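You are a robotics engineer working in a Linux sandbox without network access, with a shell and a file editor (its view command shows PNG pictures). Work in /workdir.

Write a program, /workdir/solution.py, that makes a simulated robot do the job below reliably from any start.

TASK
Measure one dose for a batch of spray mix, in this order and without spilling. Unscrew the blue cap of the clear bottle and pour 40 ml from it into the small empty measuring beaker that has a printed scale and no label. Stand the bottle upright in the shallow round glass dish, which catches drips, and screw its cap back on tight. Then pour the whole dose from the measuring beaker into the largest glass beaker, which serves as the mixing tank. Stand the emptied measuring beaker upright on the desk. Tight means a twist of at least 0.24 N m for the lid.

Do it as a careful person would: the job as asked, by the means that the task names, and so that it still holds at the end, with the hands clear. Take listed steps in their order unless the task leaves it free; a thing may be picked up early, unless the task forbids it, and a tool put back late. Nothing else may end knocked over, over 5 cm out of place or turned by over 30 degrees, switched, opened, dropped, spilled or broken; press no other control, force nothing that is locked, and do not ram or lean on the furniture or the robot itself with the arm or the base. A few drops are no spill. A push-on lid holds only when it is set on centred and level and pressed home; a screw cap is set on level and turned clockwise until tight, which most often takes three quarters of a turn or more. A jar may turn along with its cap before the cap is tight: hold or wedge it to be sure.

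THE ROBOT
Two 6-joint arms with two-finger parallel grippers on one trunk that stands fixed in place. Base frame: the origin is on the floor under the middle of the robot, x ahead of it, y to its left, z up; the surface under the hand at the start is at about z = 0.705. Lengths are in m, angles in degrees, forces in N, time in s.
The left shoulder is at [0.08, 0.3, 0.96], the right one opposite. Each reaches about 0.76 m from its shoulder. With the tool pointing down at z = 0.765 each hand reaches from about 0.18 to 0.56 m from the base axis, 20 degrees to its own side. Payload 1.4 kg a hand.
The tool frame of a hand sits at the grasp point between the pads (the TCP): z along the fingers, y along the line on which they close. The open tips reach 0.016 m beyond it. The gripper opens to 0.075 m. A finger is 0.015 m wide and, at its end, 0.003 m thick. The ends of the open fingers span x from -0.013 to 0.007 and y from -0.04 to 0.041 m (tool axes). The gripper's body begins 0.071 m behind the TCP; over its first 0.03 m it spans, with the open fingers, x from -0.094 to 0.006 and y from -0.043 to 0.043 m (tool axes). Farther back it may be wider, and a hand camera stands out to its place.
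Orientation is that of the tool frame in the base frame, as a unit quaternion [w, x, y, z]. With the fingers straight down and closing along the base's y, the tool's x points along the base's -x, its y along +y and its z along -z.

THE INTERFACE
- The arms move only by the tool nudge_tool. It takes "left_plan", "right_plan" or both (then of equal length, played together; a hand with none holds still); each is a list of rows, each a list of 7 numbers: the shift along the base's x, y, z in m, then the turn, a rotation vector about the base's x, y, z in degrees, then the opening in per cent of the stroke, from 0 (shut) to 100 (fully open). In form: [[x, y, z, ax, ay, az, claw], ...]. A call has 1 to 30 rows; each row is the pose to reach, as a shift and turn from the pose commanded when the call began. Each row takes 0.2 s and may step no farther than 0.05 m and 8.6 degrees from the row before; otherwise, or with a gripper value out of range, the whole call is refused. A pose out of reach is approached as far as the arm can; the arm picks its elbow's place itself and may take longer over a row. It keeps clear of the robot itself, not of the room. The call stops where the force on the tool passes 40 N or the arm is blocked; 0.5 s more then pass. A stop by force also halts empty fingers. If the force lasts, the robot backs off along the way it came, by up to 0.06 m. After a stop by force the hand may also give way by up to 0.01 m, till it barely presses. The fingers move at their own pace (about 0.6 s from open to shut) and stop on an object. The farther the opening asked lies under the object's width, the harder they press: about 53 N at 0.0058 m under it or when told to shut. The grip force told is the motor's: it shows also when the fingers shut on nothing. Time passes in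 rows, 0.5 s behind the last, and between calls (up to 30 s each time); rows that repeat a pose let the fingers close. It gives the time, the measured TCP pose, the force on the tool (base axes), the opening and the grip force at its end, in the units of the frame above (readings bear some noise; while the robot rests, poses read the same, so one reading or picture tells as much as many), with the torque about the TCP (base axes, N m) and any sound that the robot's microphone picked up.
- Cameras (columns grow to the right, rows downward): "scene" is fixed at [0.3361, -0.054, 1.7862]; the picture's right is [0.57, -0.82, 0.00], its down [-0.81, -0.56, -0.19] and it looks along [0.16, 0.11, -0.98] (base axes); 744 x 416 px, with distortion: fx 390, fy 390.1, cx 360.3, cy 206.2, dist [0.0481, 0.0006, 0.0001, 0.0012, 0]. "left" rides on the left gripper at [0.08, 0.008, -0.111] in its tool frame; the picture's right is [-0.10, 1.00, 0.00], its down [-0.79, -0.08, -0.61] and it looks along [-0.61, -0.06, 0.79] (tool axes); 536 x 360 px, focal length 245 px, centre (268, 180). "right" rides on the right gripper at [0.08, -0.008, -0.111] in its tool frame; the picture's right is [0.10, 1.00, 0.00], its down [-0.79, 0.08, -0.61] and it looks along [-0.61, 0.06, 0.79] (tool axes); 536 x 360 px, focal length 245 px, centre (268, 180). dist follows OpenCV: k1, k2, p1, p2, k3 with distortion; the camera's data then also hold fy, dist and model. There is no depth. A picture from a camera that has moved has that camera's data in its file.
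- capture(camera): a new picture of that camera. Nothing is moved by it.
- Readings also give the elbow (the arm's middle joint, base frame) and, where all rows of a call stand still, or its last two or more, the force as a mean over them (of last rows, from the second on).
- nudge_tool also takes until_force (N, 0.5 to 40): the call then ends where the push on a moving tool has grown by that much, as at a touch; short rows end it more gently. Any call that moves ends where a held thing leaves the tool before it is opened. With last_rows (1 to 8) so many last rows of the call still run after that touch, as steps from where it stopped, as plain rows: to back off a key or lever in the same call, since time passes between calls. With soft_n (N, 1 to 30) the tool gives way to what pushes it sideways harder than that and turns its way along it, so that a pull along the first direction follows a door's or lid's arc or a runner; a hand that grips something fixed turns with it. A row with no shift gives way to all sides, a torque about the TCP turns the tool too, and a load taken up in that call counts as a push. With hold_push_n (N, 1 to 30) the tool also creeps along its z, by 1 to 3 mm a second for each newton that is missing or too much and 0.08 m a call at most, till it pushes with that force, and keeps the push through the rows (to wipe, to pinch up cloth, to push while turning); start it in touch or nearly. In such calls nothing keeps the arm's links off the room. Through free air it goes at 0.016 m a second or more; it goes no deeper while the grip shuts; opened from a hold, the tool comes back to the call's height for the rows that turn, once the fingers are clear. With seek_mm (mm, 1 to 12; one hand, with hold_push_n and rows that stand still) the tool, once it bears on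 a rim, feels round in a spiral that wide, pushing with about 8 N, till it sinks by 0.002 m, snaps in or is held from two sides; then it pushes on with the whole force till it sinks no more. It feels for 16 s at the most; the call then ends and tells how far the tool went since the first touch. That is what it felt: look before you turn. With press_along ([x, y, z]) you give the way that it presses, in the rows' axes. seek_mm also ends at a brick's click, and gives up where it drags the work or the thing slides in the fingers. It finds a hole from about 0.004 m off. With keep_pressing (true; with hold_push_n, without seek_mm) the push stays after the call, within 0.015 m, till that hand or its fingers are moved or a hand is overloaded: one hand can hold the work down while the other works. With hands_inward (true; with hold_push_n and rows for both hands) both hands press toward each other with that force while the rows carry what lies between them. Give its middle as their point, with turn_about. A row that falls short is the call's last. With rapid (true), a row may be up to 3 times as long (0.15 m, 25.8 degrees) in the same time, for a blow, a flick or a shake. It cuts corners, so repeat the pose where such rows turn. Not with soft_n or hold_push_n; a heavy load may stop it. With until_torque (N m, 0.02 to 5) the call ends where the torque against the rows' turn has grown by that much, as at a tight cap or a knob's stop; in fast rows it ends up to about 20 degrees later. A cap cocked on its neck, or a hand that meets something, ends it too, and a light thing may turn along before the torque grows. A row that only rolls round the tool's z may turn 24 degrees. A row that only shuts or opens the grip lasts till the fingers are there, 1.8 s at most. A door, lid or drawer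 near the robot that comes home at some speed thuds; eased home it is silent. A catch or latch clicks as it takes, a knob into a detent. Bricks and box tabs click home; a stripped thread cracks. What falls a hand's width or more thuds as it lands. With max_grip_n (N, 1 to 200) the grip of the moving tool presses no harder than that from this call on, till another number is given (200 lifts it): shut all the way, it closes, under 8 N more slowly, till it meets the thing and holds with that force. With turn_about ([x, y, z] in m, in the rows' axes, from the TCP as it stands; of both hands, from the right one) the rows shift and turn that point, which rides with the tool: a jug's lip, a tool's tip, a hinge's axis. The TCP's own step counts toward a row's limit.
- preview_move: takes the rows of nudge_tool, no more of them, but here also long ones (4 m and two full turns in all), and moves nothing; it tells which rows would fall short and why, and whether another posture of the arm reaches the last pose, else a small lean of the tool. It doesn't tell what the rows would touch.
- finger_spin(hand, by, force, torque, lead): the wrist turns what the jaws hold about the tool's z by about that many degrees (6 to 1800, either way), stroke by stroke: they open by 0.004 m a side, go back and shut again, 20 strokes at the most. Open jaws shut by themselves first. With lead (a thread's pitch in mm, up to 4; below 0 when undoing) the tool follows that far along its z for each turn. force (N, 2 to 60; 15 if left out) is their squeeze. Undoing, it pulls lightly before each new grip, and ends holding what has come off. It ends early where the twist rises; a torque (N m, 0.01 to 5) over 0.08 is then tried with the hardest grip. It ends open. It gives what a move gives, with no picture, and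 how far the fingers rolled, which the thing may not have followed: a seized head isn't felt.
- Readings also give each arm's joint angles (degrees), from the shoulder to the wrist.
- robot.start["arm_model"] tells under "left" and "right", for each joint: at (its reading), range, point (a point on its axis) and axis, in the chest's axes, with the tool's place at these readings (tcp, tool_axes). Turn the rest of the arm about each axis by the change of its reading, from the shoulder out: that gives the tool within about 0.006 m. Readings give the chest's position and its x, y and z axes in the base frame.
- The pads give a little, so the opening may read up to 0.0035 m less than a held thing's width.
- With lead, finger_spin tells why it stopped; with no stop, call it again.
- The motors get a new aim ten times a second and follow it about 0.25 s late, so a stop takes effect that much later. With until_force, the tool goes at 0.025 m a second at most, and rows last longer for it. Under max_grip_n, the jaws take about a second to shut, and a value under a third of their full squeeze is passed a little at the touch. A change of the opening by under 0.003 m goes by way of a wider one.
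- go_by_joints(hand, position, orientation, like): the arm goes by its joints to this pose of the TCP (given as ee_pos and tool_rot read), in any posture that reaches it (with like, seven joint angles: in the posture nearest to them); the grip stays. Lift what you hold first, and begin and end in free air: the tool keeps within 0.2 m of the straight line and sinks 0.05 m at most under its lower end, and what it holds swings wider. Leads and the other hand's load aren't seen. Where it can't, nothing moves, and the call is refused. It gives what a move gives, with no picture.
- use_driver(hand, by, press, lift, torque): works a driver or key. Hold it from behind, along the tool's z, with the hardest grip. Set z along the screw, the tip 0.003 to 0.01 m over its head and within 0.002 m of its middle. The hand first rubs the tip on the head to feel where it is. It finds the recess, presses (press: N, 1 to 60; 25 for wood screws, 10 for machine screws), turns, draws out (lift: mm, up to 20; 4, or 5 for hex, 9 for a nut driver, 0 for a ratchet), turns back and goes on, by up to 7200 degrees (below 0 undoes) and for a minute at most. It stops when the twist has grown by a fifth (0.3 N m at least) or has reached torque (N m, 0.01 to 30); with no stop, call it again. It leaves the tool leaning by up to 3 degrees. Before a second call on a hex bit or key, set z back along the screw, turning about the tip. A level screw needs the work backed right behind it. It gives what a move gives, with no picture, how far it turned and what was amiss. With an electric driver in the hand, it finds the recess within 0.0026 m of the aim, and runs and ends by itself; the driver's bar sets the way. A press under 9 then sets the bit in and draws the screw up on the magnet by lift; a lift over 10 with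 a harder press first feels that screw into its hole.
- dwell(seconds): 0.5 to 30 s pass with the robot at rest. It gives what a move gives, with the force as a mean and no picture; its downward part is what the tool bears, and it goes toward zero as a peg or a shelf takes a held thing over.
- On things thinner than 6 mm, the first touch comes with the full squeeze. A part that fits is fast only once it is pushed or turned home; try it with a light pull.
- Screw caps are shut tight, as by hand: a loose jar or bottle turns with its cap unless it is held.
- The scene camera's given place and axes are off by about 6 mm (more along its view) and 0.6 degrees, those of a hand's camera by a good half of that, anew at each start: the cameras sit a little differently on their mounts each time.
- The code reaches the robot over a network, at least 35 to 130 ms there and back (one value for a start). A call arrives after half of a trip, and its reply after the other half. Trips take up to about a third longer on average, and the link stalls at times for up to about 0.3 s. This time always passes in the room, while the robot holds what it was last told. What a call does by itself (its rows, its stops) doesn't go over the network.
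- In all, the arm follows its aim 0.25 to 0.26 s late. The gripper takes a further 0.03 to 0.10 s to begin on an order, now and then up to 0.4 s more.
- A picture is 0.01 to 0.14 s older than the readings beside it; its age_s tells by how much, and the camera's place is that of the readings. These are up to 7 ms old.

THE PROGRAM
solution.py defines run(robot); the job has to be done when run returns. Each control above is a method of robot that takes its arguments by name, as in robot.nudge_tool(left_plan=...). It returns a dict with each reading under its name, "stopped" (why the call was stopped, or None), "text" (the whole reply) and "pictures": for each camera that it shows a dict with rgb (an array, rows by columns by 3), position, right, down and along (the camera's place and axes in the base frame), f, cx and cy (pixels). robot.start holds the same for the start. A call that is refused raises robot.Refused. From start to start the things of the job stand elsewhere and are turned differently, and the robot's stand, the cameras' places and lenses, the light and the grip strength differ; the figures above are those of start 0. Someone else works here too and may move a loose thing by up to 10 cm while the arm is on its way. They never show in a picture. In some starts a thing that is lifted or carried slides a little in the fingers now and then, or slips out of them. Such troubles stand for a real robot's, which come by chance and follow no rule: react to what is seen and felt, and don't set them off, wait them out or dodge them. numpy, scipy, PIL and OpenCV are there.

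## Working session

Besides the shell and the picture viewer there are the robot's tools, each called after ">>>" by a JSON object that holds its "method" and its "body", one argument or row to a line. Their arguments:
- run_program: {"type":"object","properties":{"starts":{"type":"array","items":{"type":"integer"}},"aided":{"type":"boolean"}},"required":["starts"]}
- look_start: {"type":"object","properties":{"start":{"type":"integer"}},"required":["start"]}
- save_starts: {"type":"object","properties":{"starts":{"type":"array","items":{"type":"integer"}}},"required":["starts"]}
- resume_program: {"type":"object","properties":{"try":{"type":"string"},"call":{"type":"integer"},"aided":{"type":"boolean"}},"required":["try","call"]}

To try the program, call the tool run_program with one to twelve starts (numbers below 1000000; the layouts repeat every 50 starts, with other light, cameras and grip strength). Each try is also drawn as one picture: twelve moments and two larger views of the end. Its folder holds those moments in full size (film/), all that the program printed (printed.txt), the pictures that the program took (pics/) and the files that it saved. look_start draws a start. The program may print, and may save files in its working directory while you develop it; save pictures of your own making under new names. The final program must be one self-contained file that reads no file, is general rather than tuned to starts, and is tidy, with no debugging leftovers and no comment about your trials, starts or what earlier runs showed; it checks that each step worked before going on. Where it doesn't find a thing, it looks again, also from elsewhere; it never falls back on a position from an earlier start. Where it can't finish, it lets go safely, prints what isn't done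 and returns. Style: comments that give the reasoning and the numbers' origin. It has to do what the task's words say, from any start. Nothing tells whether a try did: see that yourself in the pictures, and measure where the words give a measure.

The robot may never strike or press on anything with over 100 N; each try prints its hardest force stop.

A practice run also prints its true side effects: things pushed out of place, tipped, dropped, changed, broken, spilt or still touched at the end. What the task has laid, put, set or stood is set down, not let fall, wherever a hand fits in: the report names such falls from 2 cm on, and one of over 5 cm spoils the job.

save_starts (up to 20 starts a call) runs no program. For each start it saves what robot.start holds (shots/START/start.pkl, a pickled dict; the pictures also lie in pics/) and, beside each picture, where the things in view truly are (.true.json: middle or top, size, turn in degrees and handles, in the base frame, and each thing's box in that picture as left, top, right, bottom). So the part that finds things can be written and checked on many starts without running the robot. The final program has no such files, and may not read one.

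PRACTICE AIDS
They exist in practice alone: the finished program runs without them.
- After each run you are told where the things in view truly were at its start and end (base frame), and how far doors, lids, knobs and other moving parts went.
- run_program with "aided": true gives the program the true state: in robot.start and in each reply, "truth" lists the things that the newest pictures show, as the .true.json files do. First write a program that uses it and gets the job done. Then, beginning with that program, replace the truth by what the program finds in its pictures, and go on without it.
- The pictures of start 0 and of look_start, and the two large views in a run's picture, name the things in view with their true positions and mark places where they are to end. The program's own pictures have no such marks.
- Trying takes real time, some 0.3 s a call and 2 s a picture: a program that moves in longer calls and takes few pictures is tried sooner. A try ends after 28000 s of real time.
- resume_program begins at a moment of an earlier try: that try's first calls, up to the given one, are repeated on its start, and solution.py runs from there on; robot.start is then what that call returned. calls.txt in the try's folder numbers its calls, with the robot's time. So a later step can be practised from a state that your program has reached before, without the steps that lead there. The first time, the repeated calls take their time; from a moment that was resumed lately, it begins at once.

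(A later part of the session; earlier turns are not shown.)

```bash
cd /workdir; cat src/p3_motion.py
```

```text
# ------------------------------------------------------------------------------------------------ motion

class Trouble(Exception):
    """A step did not work; it may be tried again."""


def blend(a, b, share):
    return a[0] + share * (b[0] - a[0]), from_rotvec(share * rotvec(b[1] @ a[1].T)) @ a[1]


def strides(a, b, step, angle):
    """How many steps of this length or angle lie between two poses."""
    return max(np.linalg.norm(b[0] - a[0]) / step, np.linalg.norm(rotvec(b[1] @ a[1].T)) / angle, 1e-6)


def paced(path, step, angle):
    """One pose for each row along a path; the first and last rows are short, so that nothing sloshes or swings."""
    marks = np.cumsum([0] + [strides(a, b, step, angle) for a, b in zip(path, path[1:])])
    lengths = np.ones(int(np.ceil(marks[-1])) + (marks[-1] > 2))
    lengths[[0, -1]] = 0.5
    poses = []
    for mark in np.cumsum(lengths) * marks[-1] / lengths.sum():
        k = min(np.searchsorted(marks, mark), len(path) - 1)
        poses.append(blend(path[k - 1], path[k], (mark - marks[k - 1]) / (marks[k] - marks[k - 1])))
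    return poses


def raised(pose, height):
    return pose[0] + height * UP, pose[1]


# Each thing as a stack of cylinders (radius, height of the top), and its width where it is gripped.
STACKS = {"bottle": [(0.033, 0.085), (0.025, 0.105), (0.018, 0.137)], "beaker": [(0.028, 0.072)],
          "tank": [(0.048, 0.125)], "dish": [(0.044, 0.014)], "cap": [(0.017, 0.016)]}
WIDTHS = {"bottle": 0.066, "beaker": 0.055, "cap": 0.034}
NOTHING = np.array([[9.0, 9.0, 9.0, 0.0]])  # a ball out of everyone's way


class Held:
    """A thing in the fingers: the middle of its foot and its axis, in the tool frame."""

    def __init__(self, name, pose, foot):
        self.name, self.heading, self.upright = name, azimuth_of(pose[1][:, 2]), pose[1]
        self.foot, self.axis = (foot - pose[0]) @ pose[1], UP @ pose[1]
        balls, low = [], 0.0
        for radius, top in STACKS[name]:
            for height in np.linspace(low + 0.008, top - 0.008, int((top - low) / 0.025) + 1):
                ring = circle(self.foot + height * self.axis, self.axis, radius - 0.007, 8)
                balls += [(*point, 0.008) for point in ring]
            low = top
        self.balls = np.array(balls)

    def standing(self, foot, heading):
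        """The tool pose in which it is upright with its foot there."""
        R = turn(UP, heading - self.heading) @ swing(self.upright @ self.axis, UP) @ self.upright
        return foot - R @ self.foot, R

    def pouring(self, lip, heading, azimuth, tilt, height, radius):
        """The tool pose in which it is tipped toward the azimuth, with the lowest point of its mouth at the lip."""
        p, R = self.standing(-height * UP - radius * toward(azimuth), heading)
        tip = turn(toward(azimuth + 90), tilt)
        return lip + tip @ p, tip @ R


class Arm:
    """One arm. Its soft joints trail their command, so each move is given from where the hand is read to be."""

    def __init__(self, robot, hand, readings):
        self.robot, self.hand, self.readings = robot, hand, readings
        self.camera = CAMERA_PLACE[hand]
        self.plumb = np.eye(3)  # from the tool's frame as read to the true one, as far as a picture has shown it
        self.claw = 100.0
        self.held = None
        self.aim = self.pose  # the pose that the motors are told

    @property
    def pose(self):
        w, x, y, z = self.readings[self.hand + "_tool_rot"]
        return np.array(self.readings[self.hand + "_ee_pos"]), Rotation.from_quat([x, y, z, w]).as_matrix() @ self.plumb

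    @property
    def heading(self):
        return azimuth_of(self.pose[1][:, 2])

    @property
    def opening(self):
        return self.readings[self.hand + "_opening"]

    @property
    def holds_vessel(self):
        return self.held is not None and self.held.name != "cap"

    @property
    def aside(self):
        """A pose in which the arm hides nothing of the work from the scene camera."""
        side = SIDE[self.hand]
        if self.holds_vessel:
            foot = on_desk(arm_base(self.hand) + 0.36 * toward(-22 * side)) + 0.15 * UP  # higher than any of the things
            return self.held.standing(foot, -22 * side + BOTTLE_OFFSET * (self.held.name == "bottle"))
        return np.array([0.19, -0.40 * side, 0.93]), tool_frame(-35 * side, 0)

    def held_point(self, height=0.0):
        """Where the point of the held thing's axis at this height over its foot is."""
        p, R = self.pose
        return p + R @ (self.held.foot + height * self.held.axis)

    def view(self, picture):
        p, R = self.pose
        return View(picture, p + R @ self.camera, CAMERA_AXES[self.hand] @ R.T)

    def look(self):
        return self.view(self.robot.capture(camera=self.hand)["pictures"][self.hand])

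    def set_plumb(self, axis, point):
        """Takes an axis that was seen for truly upright; gives where a point seen with it then lies."""
        p, R = self.pose
        fix = swing(axis, UP)
        self.use_plumb(self.plumb @ R.T @ fix @ R)
        return p + fix @ (point - p)

    def use_plumb(self, plumb):
        self.plumb, self.aim = plumb, (self.aim[0], self.aim[1] @ self.plumb.T @ plumb)

    def rows(self, poses, start):
        return [[*map(float, p - start[0]), *map(float, rotvec(R @ start[1].T)), float(self.claw)] for p, R in poses]

    def book(self, reply, start, end):
        """Notes a call's outcome; tells whether it was stopped."""
        before = self.held and self.held_point()
        self.readings.update(reply)
        cut_short = reply["stopped"] or "out of reach" in reply["text"]
        self.aim = self.pose if cut_short else (self.aim[0] + end[0] - start[0], end[1] @ start[1].T @ self.aim[1])
        if self.held and self.opening < WIDTHS[self.held.name] - 0.008:
            # A call runs on for two or three rows before the loss stops it.
            way = before - self.held_point()
            back = min(0.05, np.linalg.norm(way) / 2) if reply["stopped"] else 0.0
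            slipped, self.held = Slipped(self, self.held_point() + back * unit(way)), None
            raise slipped
        return bool(reply["stopped"])

    def play(self, poses, start=None, may_stop=False, **options):
        """One row for each pose, reckoned from where the hand is or from start; tells whether they were stopped."""
        start = start or self.pose
        for first in range(0, len(poses), 30):
            part = poses[first:first + 30]
            reply = self.robot.nudge_tool(**{self.hand + "_plan": self.rows(part, start)}, **options)
            stopped = self.book(reply, start, part[-1])
            if stopped and not may_stop:
                raise Trouble(f"the {self.hand} arm was stopped: {reply['stopped']}")
            if stopped:
                return True
            start = part[-1]
        return False

    def follow(self, path, step=0.04, angle=8.0, **options):
        """Step and angle are those of a row; the robot allows 0.05 and 8.6."""
        return self.play(paced([self.pose] + path, step, angle), **options)

    def shift(self, by, step=0.015):
        p, R = self.pose
        self.follow([(p + by, R)], step)

    def press(self, depth, turned=np.eye(3)):
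        """Commands the hand slowly downward; gives by how much it stays behind."""
        p, R = self.pose
        self.follow([(p - depth * UP, turned @ R)], 0.004, 2.5)
        return depth - (p[2] - self.pose[0][2])

    def settle(self, pose, within=0.002, tries=3, step=0.02):
        """Goes to a pose, and makes up for what the joints then lack."""
        for _ in range(tries):
            if strides(self.pose, pose, within, 500 * within) < 1:
                break
            self.follow([pose], step, 6.0)

    def wait(self, seconds):
        """The call itself adds half a second."""
        self.play([self.pose] * max(1, round((seconds - 0.5) / 0.2)))

    def relax(self, sag):
        """Commands the pose that the hand is in, so that it neither presses nor springs when it lets go."""
        p, R = self.pose
        self.follow([(p + np.clip(p - self.aim[0], -0.02, 0.02) + sag * UP, R @ self.aim[1].T @ R)], 0.02)
        risen = self.pose[0][2] - p[2]
        if risen > 0.003:
            self.shift(-(risen + 0.002) * UP)

    def open(self, claw=100.0):
        self.held, self.claw = None, claw
        self.play([self.pose])

    def shut_on(self, name, foot, **options):
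        """The pads give, so the opening may read up to 0.0035 less than the thing's width."""
        self.claw = 0.0
        self.play([self.pose], **options)
        if not -0.006 < self.opening - WIDTHS[name] < 0.004:
            width = self.opening
            self.open()
            raise Trouble(f"the {self.hand} hand shut to {width:.3f} m, not on the {name}")
        p, R = self.pose
        self.held = Held(name, (p, R), foot - R[:, 1] * ((foot - p) @ R[:, 1]))  # the fingers centre it

    def lift(self, height):
        """The joints take up their friction and the load before the hand rises, so it needs a second go."""
        self.settle(raised(self.pose, height), 0.006, 2, 0.015)

    def lower_to_touch(self, expected):
        """Lowers the hand to about the expected height, on until it stays behind its command, and eases off."""
        p, R = self.pose
        self.settle((np.r_[p[:2], expected + 0.010], R), 0.003, 2, 0.012)
        behind = 0.0  # friction alone can keep it back by a step, so more is asked for while it is still high
        for _ in range(9):
            z = self.pose[0][2]
            if self.play([(np.r_[p[:2], z - 0.006], R)], may_stop=True):  # a stop takes the pressure off by itself
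                return
            moved = z - self.pose[0][2]
            behind = behind + 0.006 - moved if moved < 0.003 else 0.0
            if behind > (0.009 if z < expected + 0.008 else 0.02):
                self.shift((behind - 0.004) * UP)
                return
        raise Trouble(f"the {self.hand} hand met nothing on its way down")


class Slipped(Trouble):
    """A held thing left the fingers, about at the place near."""

    def __init__(self, arm, near):
        super().__init__(f"the {arm.held.name} slipped out of the {arm.hand} hand")
        self.arm, self.name, self.near = arm, arm.held.name, near


class Desk:
    """What stands where, and how much room a pose of an arm has among it."""
    # Other lab things stand behind those of the job, none of the nearer ones higher than a small beaker.
    CLUTTER_TOP = DESK + 0.075
    # A tall cabinet stands right of the work, 0.3 m beyond the things and at least this far from the robot.
    WALL_Y = -0.62

    def __init__(self, arms):
        self.arms = arms
        self.feet = {}
        # The desk's own axes, inward and to the left, and the work's bounds along them; the first look sets these.
        self.axes, self.front, self.back, self.wall = np.eye(3)[:2], 0.25, 0.55, self.WALL_Y

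    def depth(self, p):
        """How far behind the front edge a place lies."""
        return p @ self.axes[0] - self.front

    def free_spots(self):
        """Places before the robot that are in from the edge and short of the other lab things."""
        spots = [np.array([0.44 + x, y, DESK]) for x, y in grid(0.4, 0.02)]
        return [spot for spot in spots if 0.05 < self.depth(spot) < self.back - self.front - 0.06]

    def stack(self, name):
        return np.array([(*self.feet[name][:2], radius, DESK + top) for radius, top in STACKS[name]])

    def posts(self, ignore=()):
        ignore = [*ignore, *(arm.held.name for arm in self.arms.values() if arm.held)]
        return np.vstack([(9.0, 9.0, 0.0, 0.0)] + [self.stack(name) for name in self.feet if name not in ignore])

    @staticmethod
    def balls(arm, pose, opening=None):
        """The arm's balls, or None out of reach, and the way that it has to spare; a joint's degree counts as 4 mm."""
        q = joints_for(arm.hand, *pose)
        if q is None:
            return None, -0.1
        balls = arm_balls(arm.hand, q, *pose, arm.opening if opening is None else opening)
        # A nearly straight arm magnifies its backlash, so what it could still stretch counts too.
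        stretch = UPPER_ARM + FOREARM - abs(UPPER_ARM + FOREARM * np.exp(1j * np.radians(q[2] - FOREARM_BEND)))
        return balls, min(0.55 * stretch + 0.003, 0.004 * np.min([q - JOINT_LOW, JOINT_HIGH - q]))

    def other_arm(self, arm, poses=None):
        other = self.arms["left" if arm.hand == "right" else "right"]
        parts = [self.balls(other, pose)[0] for pose in poses or [other.pose]]
        parts += [placed(other.held.balls, *pose) for pose in poses or [other.pose] if other.held]
        return np.vstack([part for part in parts if part is not None] + [NOTHING])

    def hides(self, camera, point):
        """Whether an arm, as it stands now, is between a camera and a point."""
        sight = np.c_[np.linspace(point, camera, 60), np.zeros(60)]
        return any(gap_to_balls(sight, self.other_arm(arm)) < 0 for arm in self.arms.values())

    def room(self, arm, poses, posts, other, opening=None, held=None, load_posts=None):
        """The least gap at any of the poses."""
        return min(self.gaps(arm, poses, posts, other, opening, held, load_posts))

    def gaps(self, arm, poses, posts, other, opening=None, held=None, load_posts=None, slack=0.0):
        held = held or arm.held
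        for pose in poses:
            balls, spare = self.balls(arm, pose, opening)
            if spare < 0:
                yield -0.1
                return
            (x, y, z, r), (inward, leftward) = balls.T, self.axes @ balls[:, :3].T
            gaps = [spare + slack, gap_to_posts(balls, posts), gap_to_balls(balls, other),
                    (z - r).min() - DESK + 0.012,  # the desk's height is known better than any place on it
                    (leftward - r).min() - self.wall,
                    (np.maximum(self.back - inward, z - self.CLUTTER_TOP) - r).min() + 0.01,
                    *((np.max([x - front, np.abs(y) - end, z - top], axis=0) - r).min() for front, end, top in BODY)]
            if held:
                load = placed(held.balls, *pose)
                gaps += [gap_to_posts(load, posts if load_posts is None else load_posts), gap_to_balls(load, other)]
            yield min(gaps)

    def route(self, arm, start, goal):
        """The roomiest of the direct way and of detours over and around things, or None. A vessel is kept upright."""
        posts, other = self.posts(), self.other_arm(arm)

        def between(a, b, share):
            """The wrist's range turns with the arm, so the fingers' angle to its bearing is what changes evenly."""
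            p, R = blend(a, b, share)
            even = (1 - share) * bearing(arm.hand, a[0]) + share * bearing(arm.hand, b[0])
            return p, turn(UP, bearing(arm.hand, p) - even) @ R

        def leg(a, b):
            shares = np.linspace(0, 1, int(strides(a, b, 0.025, 12.0)) + 2)[1:]
            ends = [joints_for(arm.hand, *pose) for pose in (a, b)]
            if arm.holds_vessel or ends[0] is None or ends[1] is None:
                return [between(a, b, share) for share in shares]
            return [pose_for(arm.hand, ends[0] + share * (ends[1] - ends[0])) for share in shares]

        def path(stops):
            return [pose for a, b in zip([start] + stops, stops + [goal]) for pose in leg(a, b)]
        tight = [(end[0], 0.03 - max(self.room(arm, [end], posts, other), -0.01)) for end in (start, goal)]

        def room(stops):
            # Next to an end that is itself close to something, no more room can be asked for than it has.
            # In passing, the joints need nothing to spare.
            poses = path(stops)
            return min(gap + max(0.0, *(lack - 0.4 * np.linalg.norm(pose[0] - end) for end, lack in tight))
                       for pose, gap in zip(poses, self.gaps(arm, poses, posts, other, slack=0.008)))
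        middle, options = between(start, goal, 0.5), [(0.0, [])]
        climb = 0.12 if arm.holds_vessel else 0.02  # a vessel that slips lands on its foot only from low down
        for up in (0.04, 0.08, 0.13, 0.18):
            top = max(start[0][2], goal[0][2]) + up - 0.04
            options.append((0.002 + climb * up, [raised(middle, up)]))
            for dislike, shares in ((0.003, (0.0, 1.0)), (0.006, (0.0, 0.75)), (0.006, (0.25, 1.0))):
                corners = [between(start, goal, share) for share in shares]
                options.append((dislike + climb * up, [raised(corner, top - corner[0][2]) for corner in corners]))
        for azimuth, by, up in itertools.product(range(0, 360, 60), (0.07, 0.14), (0.0, 0.08)):
            stop = middle[0] + by * toward(azimuth) + up * UP, middle[1]
            options.append((0.003 + 0.03 * by + (climb + 0.01) * up, [stop]))
        stops = roomiest(options, room, least=0.008)
        return None if stops is None else path(stops)

    def travel(self, arm, goal):
        """Where there is no way from here, there may be one from aside. An open vessel goes at half the pace."""
        ways = [self.route(arm, arm.pose, goal)]
        if None in ways:
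            ways = [self.route(arm, arm.pose, arm.aside), self.route(arm, arm.aside, goal)]
        if None in ways:
            raise Trouble(f"the {arm.hand} hand has no clear way")
        for path in ways:
            arm.follow(path, 0.025 if arm.holds_vessel else 0.045, 8.0)
```

```bash
cd /workdir; sed -n 195,222p runs/030_start294/log.txt | cut -c1-240
```

```text
162 t225 uncap>unscrew>pull_cap>shift L5 d(0,0,30) r(0,0,0) c0 ->(523,-44,853) F(1,0,-3) M(-6,-9,-2) o32.3  |B(528,-45,772) t1 y56 |L(523,-41,849) t1 y-9
163 t225 uncap>unscrew>pull_cap PIC left
    fit_ring near(528.8,-49.3,821.4) -> (527.6,-47.9,822.4) ax(-0,3,57)
164 t226 uncap>unscrew>pull_cap>settle L1 d(6,-4,17) r(-1,-1,-0) c0 ->(528,-48,869) F(-2,3,-3) M(-3,-7,-4) o32.3  |L(527,-45,865) t1 y-9
165 t227 uncap>unscrew>pull_cap>shift L2 d(-31,25,20) r(0,0,0) c0 ->(499,-25,897) F(8,-6,-0) M(5,9,1) o32.3  |L(498,-24,894) t2 y-9
166 t227 pour_dose>glance>scene PIC scene |L(497,-23,892) t1 y-9
167 t230 pour_dose>approach>travel L10 d(-182,294,-87) r(5,4,-6) c0 ->(316,268,815) F(4,-0,-2) M(3,10,6) o32.3  |L(316,268,814) t4 y-15
168 t231 pour_dose>approach>wait L3 d(0,0,0) r(0,0,0) c0 ->(316,268,815) F(4,0,-1) M(6,5,3) o32.3 
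169 t231 pour_dose>approach PIC left
    find beaker near(280,172,705) r0.03 -> 0.63 (278.6,200.3,705.6) axis(2,-1)
    __init__ q0.68
170 t236 pour_dose>approach>look_again>clear_view>travel L17 d(-126,132,115) r(4,43,77) c0 ->(192,401,934) F(-0,1,3) M(-6,1,-6) o31.9  |L(191,400,932) t42 y69
171 t236 pour_dose>approach>look_again>glance>scene PIC scene
172 t240 pour_dose>approach>travel L13 d(84,-149,-108) r(4,-24,-49) c0 ->(276,252,828) F(-1,1,2) M(1,5,-3) o31.9  |L(274,252,827) t19 y14
173 t241 pour_dose>approach>wait L3 d(0,0,0) r(0,0,0) c0 ->(276,252,828) F(0,-0,1) M(-1,3,2) o31.9 
174 t241 pour_dose>approach PIC left
    find beaker near(280,172,705) r0.03 -> 0.64 (277.2,198.3,707.9) axis(1,-1)
    __init__ q0.99
175 t243 pour_dose>lift>settle R4 d(0,0,35) r(0,0,0) c0 ->(519,-38,793) F(11,-0,-8) M(16,2,5) o64.0  |B(524,-46,790) t2 y56
176 t244 pour_dose>lift>settle R2 d(3,2,16) r(1,-1,0) c0 ->(522,-38,806) F(9,1,-6) M(2,6,1) o64.0  |B(526,-46,802) t2 y56
177 t249 pour_dose>travel R18 d(-162,214,7) r(1,1,32) c0 ->(362,192,863) F(-6,-2,1) M(-1,1,4) o64.0  |B(367,186,858) t5 y89 |T(394,18,780) t39 y7
178 t249 pour_dose>check_bottle_in_hand PIC right |B(368,182,844) t4 y89 |T(391,10,778) t47 y5
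    fit_ring near(362.3,185.7,911.1) -> (362.1,186.6,910.5) ax(-2,-5,57)
179 t251 pour_dose>meter>aim>tip_to R9 d(4,-12,-44) r(-9,-34,-0) c0 ->(361,166,781) F(6,6,-5) M(7,17,4) o64.0  |B(367,157,775) t32 y88 |T(379,-5,753) t87 y-18
    tip_to 35.0 read 32.73
180 t252 pour_dose>meter>aim>settle R2 d(2,9,38) r(-1,-2,-2) c0 ->(364,167,800) F(0,0,-6) M(20,4,5) o64.0  |B(372,157,794) t36 y87 |T(380,-10,755) t84 y-17
181 t253 pour_dose>meter>aim>settle R1 d(-1,8,18) r(3,0,-0) c0 ->(366,176,824) F(2,1,-5) M(7,-6,3) o64.0  |B(374,165,818) t36 y86 |T(380,-5,750) t90 y-13
182 t255 pour_dose>meter>aim>tip_to R5 d(-8,0,-17) r(-6,-22,-0) c0 ->(354,173,806) F(6,6,-5) M(0,15,-1) o64.0  |B(360,162,799) t57 y84
```

```bash
cd /workdir; grep -n -E 'recap|TROUBLE|plan_station' runs/030_start44/log.txt | cut -c1-230 | head -90
```

```text
35:    TROUBLE While trying to get the measuring beaker within reach: the measuring beaker still leaves no room
136:    plan_station (520,-40) 97 -88
388:    plan_station (520,-40) 97 -88
389:266 t401 recap>slide_dish R6 d(-21,40,-1) r(-2,0,6) c0 ->(590,-159,786) F(8,-3,-1) M(-10,0,4) o63.4  TXT:stops so far: 1 |B(593,-167,777) t4 y33 |D(597,-171,712) t0 y-22
390:267 t403 recap>slide_dish R7 d(-29,46,-1) r(-1,2,7) c0 ->(562,-111,785) F(7,-2,0) M(-15,-7,-1) o63.4  TXT:stops so far: 1 |B(566,-119,776) t2 y40 |D(569,-124,712) t0 y-14
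391:268 t404 recap>slide_dish R6 d(-22,36,-1) r(0,0,6) c0 ->(538,-74,785) F(-1,-1,2) M(-2,-8,2) o63.4  TXT:stops so far: 1 |B(542,-82,776) t2 y46 |D(545,-87,712) t0 y-9
392:269 t406 recap>slide_dish R6 d(-19,37,-1) r(0,-1,6) c0 ->(517,-37,785) F(-5,-2,3) M(0,-5,-2) o63.4  TXT:stops so far: 1 |B(522,-46,776) t2 y52 |D(526,-51,712) t0 y-3
393:270 t407 recap>slide_dish R1 d(2,1,-1) r(1,-0,-0) c0 ->(518,-37,784) F(-4,-2,4) M(-26,0,-1) o63.4  TXT:stops so far: 1
394:271 t408 recap>straighten_bottle>relax R1 d(3,-13,0) r(2,-0,-1) c0 ->(519,-43,786) F(-0,1,2) M(-7,10,-3) o63.4  TXT:stops so far: 1 |B(523,-49,777) t5 y51
395:272 t410 recap>straighten_bottle>open R1 d(0,0,0) r(0,0,0) c100 ->(519,-42,786) F(0,0,-0) M(0,1,0) o75.1  TXT:stops so far: 1 |B(522,-44,775) t0 y52
396:273 t411 recap>straighten_bottle>grip_bottle>settle R1 d(-1,4,-10) r(1,-1,1) c100 ->(517,-40,773) F(1,-0,2) M(-4,5,0) o75.1  TXT:stops so far: 1
397:274 t412 recap>straighten_bottle>grip_bottle>settle R1 d(1,2,4) r(1,-0,0) c100 ->(516,-39,774) F(-0,-1,0) M(-7,1,-6) o75.1  TXT:stops so far: 1
398:275 t412 recap>straighten_bottle>grip_bottle PIC right
400:276 t413 recap>straighten_bottle>grip_bottle>shut_on R1 d(0,0,0) r(0,0,0) c0 ->(516,-38,774) F(-5,-1,3) M(-4,-5,-1) o63.0  TXT:stops so far: 1
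401:277 t413 recap>straighten_bottle>check_bottle_in_hand PIC right
403:278 t416 recap>seat_cap>travel L10 d(189,-308,59) r(-18,-26,-9) c0 ->(518,-42,893) F(-7,5,0) M(7,-1,-8) o32.4  TXT:stops so far: 1 |L(518,-40,882) t13 y-13
404:279 t417 recap>seat_cap>settle L1 d(4,-4,-4) r(-0,0,0) c0 ->(524,-46,889) F(-5,4,1) M(2,0,-6) o32.4  TXT:stops so far: 1 |L(524,-44,878) t13 y-13
405:280 t418 recap>seat_cap>wait L2 d(0,0,0) r(0,0,0) c0 ->(524,-46,890) F(-4,2,0) M(0,1,-6) o32.4  TXT:stops so far: 1
406:281 t418 recap>seat_cap PIC left
409:282 t419 recap>seat_cap L1 d(-6,3,-8) r(-0,0,0) c0 ->(522,-46,885) F(2,-1,1) M(3,9,-7) o32.4  TXT:stops so far: 1 |L(522,-44,874) t13 y-12
410:283 t419 recap>seat_cap PIC left
413:284 t420 recap>seat_cap L1 d(-3,2,-8) r(1,0,-0) c0 ->(518,-44,877) F(2,-0,2) M(5,7,-3) o32.4  TXT:stops so far: 1 |L(518,-42,866) t13 y-12
414:285 t420 recap>seat_cap PIC left
417:286 t421 recap>seat_cap L1 d(1,0,-8) r(-0,0,-0) c0 ->(520,-44,872) F(-3,2,2) M(3,2,7) o32.4  TXT:stops so far: 1 |L(519,-43,862) t13 y-12
418:287 t421 recap>seat_cap PIC left
421:288 t422 recap>seat_cap L1 d(0,1,-8) r(0,0,-0) c0 ->(518,-44,864) F(-4,2,2) M(7,7,-3) o32.4  TXT:stops so far: 1 |L(518,-42,853) t13 y-12
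422:289 t422 recap>seat_cap PIC left
425:290 t424 recap>seat_cap>press L5 d(0,0,-14) r(0,0,0) c0 ->(521,-43,854) F(0,0,2) M(3,5,3) o32.4  TXT:stops so far: 1 |L(520,-43,843) t13 y-12
426:291 t424 recap>seat_cap PIC left
429:292 t426 recap>seat_cap>press L6 d(0,0,-8) r(7,9,-0) c0 ->(523,-45,851) F(-6,4,1) M(-9,-16,1) o32.4  TXT:stops so far: 1 |L(522,-43,841) t0 y-13
430:293 t426 recap>seat_cap PIC left
433:294 t428 recap>screw_tight>twist L7 d(0,0,-1) r(0,-0,-50) c0 ->(520,-47,850) F(1,-1,3) M(-10,26,8) o32.4 until_torque=0.45 TXT:stops so far: 1 |L(520,-44,840) t1 y-62
434:295 t429 recap>screw_tight>shift L1 d(0,0,10) r(0,0,0) c0 ->(520,-45,851) F(-12,6,-0) M(-8,-7,11) o32.4  TXT:stops so far: 1 |B(520,-43,776) t1 y52 |D(525,-49,712) t0 y-3
435:296 t431 recap>screw_tight>regrip_cap>open L1 d(0,0,0) r(0,0,0) c72 ->(520,-46,852) F(0,0,0) M(3,3,-2) o54.4  TXT:stops so far: 1
436:297 t432 recap>screw_tight>regrip_cap>twist L3 d(1,1,-1) r(-0,0,20) c72 ->(518,-40,836) F(7,-3,-2) M(-2,8,-13) o54.4  TXT:stops so far: 1
437:298 t434 recap>screw_tight>regrip_cap>twist L4 d(2,-5,14) r(-0,0,31) c72 ->(520,-43,847) F(6,-4,-0) M(-7,-5,-11) o54.4  TXT:stops so far: 1
438:299 t434 recap>screw_tight>regrip_cap>grip_cap PIC left
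440:300 t435 recap>screw_tight>regrip_cap>grip_cap>settle L1 d(2,-4,-4) r(-1,-1,-0) c72 ->(522,-45,847) F(2,-0,0) M(-17,3,-11) o54.4  TXT:stops so far: 1
441:301 t436 recap>screw_tight>regrip_cap>grip_cap>settle L1 d(1,-2,-3) r(-0,-0,-0) c72 ->(523,-46,847) F(3,-2,0) M(-11,2,-4) o54.4  TXT:stops so far: 1
442:302 t436 recap>screw_tight>regrip_cap>grip_cap PIC left
444:303 t437 recap>screw_tight>regrip_cap>grip_cap>settle L1 d(1,-4,-4) r(0,0,-0) c72 ->(523,-46,846) F(-8,8,1) M(-21,-10,-8) o54.4  TXT:stops so far: 1
445:304 t438 recap>screw_tight>regrip_cap>grip_cap>settle L1 d(1,-4,-3) r(0,0,-0) c72 ->(525,-49,847) F(2,2,1) M(-21,-2,-22) o54.4  TXT:stops so far: 1 |B(523,-47,776) t0 y52 |L(523,-47,840) t0 y-64
446:305 t438 recap>screw_tight>regrip_cap>grip_cap PIC left
448:306 t438 recap>screw_tight>regrip_cap>grip_cap>settle L1 d(1,-4,-4) r(0,0,-0) c72 ->(526,-53,846) F(-8,8,1) M(-35,-20,-18) o54.4  TXT:stops so far: 1 |B(525,-50,776) t0 y51 |L(525,-50,840) t0 y-64
449:307 t439 recap>screw_tight>regrip_cap>grip_cap>settle L1 d(-0,-0,-3) r(0,-0,0) c72 ->(527,-53,846) F(-6,9,4) M(-37,-10,-21) o54.4  TXT:stops so far: 1
450:308 t439 recap>screw_tight>regrip_cap>grip_cap PIC left
452:309 t440 recap>screw_tight>regrip_cap>grip_cap>settle L1 d(1,-3,-3) r(0,0,-0) c72 ->(528,-56,846) F(-6,8,4) M(-42,-13,-26) o54.4  TXT:stops so far: 1 |B(526,-53,776) t0 y51 |L(527,-53,840) t0 y-65
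453:310 t441 recap>screw_tight>regrip_cap>grip_cap>settle L1 d(-0,-0,-3) r(0,0,0) c72 ->(529,-58,846) F(-8,8,4) M(-52,-19,-24) o54.4  TXT:stops so far: 1
454:311 t441 recap>screw_tight>regrip_cap>grip_cap PIC left
456:312 t442 recap>screw_tight>regrip_cap>grip_cap>settle L1 d(1,-3,-3) r(0,0,0) c72 ->(532,-61,846) F(-9,9,4) M(-66,-19,-30) o54.3  TXT:stops so far: 1 |B(529,-57,776) t1 y50 |L(530,-58,840) t1 y-65
457:313 t443 recap>screw_tight>regrip_cap>grip_cap>settle L1 d(-1,1,-3) r(0,1,-0) c72 ->(532,-61,846) F(-6,7,6) M(-62,-16,-28) o54.3  TXT:stops so far: 1
458:314 t445 recap>screw_tight>regrip_cap>grip_cap>shut_on L1 d(0,0,0) r(0,0,0) c0 ->(532,-64,843) F(-3,6,5) M(-18,9,-12) o32.2  TXT:stops so far: 1
459:315 t447 recap>screw_tight>twist L7 d(-9,18,-1) r(0,-0,-50) c0 ->(522,-56,842) F(-10,5,2) M(12,24,11) o32.2 until_torque=0.45 TXT:stops so far: 1 |B(524,-50,776) t2 y52 |L(522,-50,840) t2 y-115
460:316 t448 recap>screw_tight>regrip_cap>open L1 d(0,0,0) r(0,0,0) c72 ->(519,-53,834) F(-5,2,1) M(-8,3,0) o54.0  TXT:stops so far: 1 |B(523,-46,776) t1 y52 |L(522,-46,840) t1 y-115
461:317 t449 recap>screw_tight>regrip_cap>twist L3 d(4,-4,8) r(-0,0,20) c72 ->(520,-52,822) F(8,-3,-2) M(-2,3,-10) o54.0  TXT:stops so far: 1
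462:318 t450 recap>screw_tight>regrip_cap>twist L4 d(2,-4,20) r(-0,-0,31) c72 ->(512,-51,834) F(-3,4,-0) M(-37,-35,-31) o54.0  TXT:stops so far: 1 |B(526,-50,776) t1 y50 |L(527,-50,840) t1 y-117
463:319 t450 recap>screw_tight>regrip_cap>grip_cap PIC left
465:320 t452 recap>screw_tight>regrip_cap>grip_cap>settle L2 d(22,-9,8) r(-3,-4,1) c72 ->(525,-56,845) F(-5,4,-1) M(-12,-33,-21) o54.0  TXT:stops so far: 1 |B(528,-53,776) t2 y50 |L(530,-52,840) t2 y-118
466:321 t452 recap>screw_tight>regrip_cap>grip_cap>settle L1 d(9,-3,-2) r(-1,-2,0) c72 ->(532,-61,844) F(-8,7,1) M(-23,-40,-27) o54.0  TXT:stops so far: 1 |B(530,-55,776) t3 y49 |L(533,-55,840) t3 y-119
467:322 t452 recap>screw_tight>regrip_cap>grip_cap PIC left
469:323 t453 recap>screw_tight>regrip_cap>grip_cap>settle L1 d(8,2,0) r(-0,-0,0) c72 ->(536,-64,844) F(-17,11,2) M(-41,-65,-25) o54.0  TXT:stops so far: 1 |B(531,-58,777) t4 y48 |D(526,-51,712) t0 y-3 |L(536,-58,841) t4 y-119
470:324 t454 recap>screw_tight>regrip_cap>grip_cap>settle L1 d(4,5,0) r(1,-0,1) c72 ->(537,-64,844) F(-13,7,2) M(-33,-54,-33) o54.1  TXT:stops so far: 1
471:325 t454 recap>screw_tight>regrip_cap>grip_cap PIC left
473:326 t455 recap>screw_tight>regrip_cap>grip_cap>settle L1 d(7,3,1) r(1,-0,1) c72 ->(539,-64,844) F(-17,9,-1) M(-38,-65,-30) o54.1  TXT:stops so far: 1 |B(533,-59,777) t5 y47 |L(538,-59,841) t5 y-120
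474:327 t456 recap>screw_tight>regrip_cap>grip_cap>settle L1 d(4,3,-0) r(0,-0,1) c72 ->(541,-64,845) F(-16,9,2) M(-41,-63,-44) o54.2  TXT:stops so far: 1
475:328 t456 recap>screw_tight>regrip_cap>grip_cap PIC left
477:329 t457 recap>screw_tight>regrip_cap>grip_cap>settle L1 d(6,2,-0) r(0,-0,1) c72 ->(544,-65,845) F(-13,7,2) M(-44,-72,-40) o54.2  TXT:stops so far: 1 |B(535,-60,777) t6 y46 |D(526,-53,712) t0 y-3 |L(541,-61,841) t6 y-121
478:330 t458 recap>screw_tight>regrip_cap>grip_cap>settle L1 d(3,3,-0) r(-0,-0,1) c72 ->(545,-65,845) F(-19,10,3) M(-44,-70,-53) o54.5  TXT:stops so far: 1
479:331 t458 recap>screw_tight>regrip_cap>grip_cap PIC left
481:332 t459 recap>screw_tight>regrip_cap>grip_cap>settle L1 d(5,1,0) r(-0,-0,0) c72 ->(548,-65,845) F(-18,10,2) M(-51,-82,-58) o54.5  TXT:stops so far: 1 |L(543,-62,841) t7 y-122
482:333 t460 recap>screw_tight>regrip_cap>grip_cap>settle L1 d(2,2,-0) r(-0,-0,1) c72 ->(549,-66,845) F(-19,9,3) M(-49,-84,-52) o54.5  TXT:stops so far: 1
483:334 t461 recap>screw_tight>regrip_cap>grip_cap>shut_on L1 d(0,0,0) r(0,0,0) c0 ->(554,-65,846) F(-14,5,2) M(-10,-23,-15) o31.4  TXT:stops so far: 1 |L(542,-60,841) t5 y-105
484:335 t463 recap>screw_tight>twist L7 d(-31,19,-1) r(0,-0,-50) c0 ->(534,-48,845) F(-4,-4,-0) M(0,-33,20) o31.4 until_torque=0.45 TXT:stops so far: 1 |B(528,-41,777) t3 y49 |D(525,-51,712) t0 y-3 |L(530,-39,840) t3 y-152
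485:336 t464 recap>screw_tight>regrip_cap>open L1 d(0,0,0) r(0,0,0) c72 ->(541,-40,847) F(-6,-1,-2) M(-7,-12,1) o54.4  TXT:stops so far: 1 |B(526,-41,776) t2 y50 |L(527,-39,840) t2 y-161
486:337 t466 recap>screw_tight>regrip_cap>twist L3 d(-7,-8,-2) r(0,0,18) c72 ->(542,-42,844) F(8,-4,-0) M(8,5,-5) o54.4  TXT:stops so far: 1 |L(526,-40,840) t2 y-143
487:338 t467 recap>screw_tight>regrip_cap>twist L4 d(-8,-6,1) r(-0,0,27) c72 ->(543,-42,843) F(6,-3,-2) M(4,11,-9) o54.6  TXT:stops so far: 1 |B(525,-43,776) t2 y51 |L(525,-40,840) t2 y-135
488:339 t467 recap>screw_tight>regrip_cap>grip_cap PIC left
490:340 t468 recap>screw_tight>regrip_cap>grip_cap>settle L1 d(-18,-1,1) r(2,5,-2) c72 ->(526,-40,842) F(-5,2,-2) M(-2,-9,9) o54.6  TXT:stops so far: 1
491:341 t469 recap>screw_tight>regrip_cap>grip_cap>settle L1 d(-1,-3,2) r(-1,1,-1) c72 ->(528,-45,850) F(-6,3,-1) M(-5,-11,9) o54.3  TXT:stops so far: 1
492:342 t469 recap>screw_tight>regrip_cap>grip_cap PIC left
494:343 t470 recap>screw_tight>regrip_cap>grip_cap>settle L1 d(-1,2,-6) r(0,0,-0) c72 ->(527,-46,849) F(-0,0,2) M(-3,3,-2) o54.5  TXT:stops so far: 1
495:344 t471 recap>screw_tight>regrip_cap>grip_cap>settle L1 d(-1,3,-6) r(0,0,0) c72 ->(528,-44,846) F(0,-1,1) M(8,2,1) o54.5  TXT:stops so far: 1
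496:345 t471 recap>screw_tight>regrip_cap>grip_cap PIC left
498:346 t472 recap>screw_tight>regrip_cap>grip_cap>settle L1 d(-1,0,-4) r(0,0,0) c72 ->(527,-45,846) F(2,-2,2) M(6,6,-2) o54.5  TXT:stops so far: 1
499:347 t472 recap>screw_tight>regrip_cap>grip_cap>settle L1 d(-0,1,-3) r(0,0,0) c72 ->(526,-43,844) F(-1,1,1) M(0,6,4) o54.5  TXT:stops so far: 1
500:348 t472 recap>screw_tight>regrip_cap>grip_cap PIC left
502:349 t474 recap>screw_tight>regrip_cap>grip_cap>shut_on L1 d(0,0,0) r(0,0,0) c0 ->(525,-42,842) F(-6,2,2) M(-3,-10,-3) o32.6  TXT:stops so far: 1 |L(523,-41,840) t2 y-135
503:350 t476 recap>screw_tight>twist L7 d(-2,-3,-1) r(0,0,-50) c0 ->(525,-44,841) F(-1,-1,-0) M(3,-12,11) o32.6 until_torque=0.45 TXT:stops so far: 1 |L(524,-42,839) t1 y176
504:351 t477 recap>screw_tight>regrip_cap>open L1 d(0,0,0) r(0,0,0) c72 ->(524,-45,841) F(-3,2,1) M(12,0,8) o53.4  TXT:stops so far: 1
505:352 t479 recap>screw_tight>regrip_cap>twist L3 d(1,1,-0) r(-0,0,20) c72 ->(525,-44,830) F(6,-4,-2) M(3,-1,-1) o53.4  TXT:stops so far: 1
```

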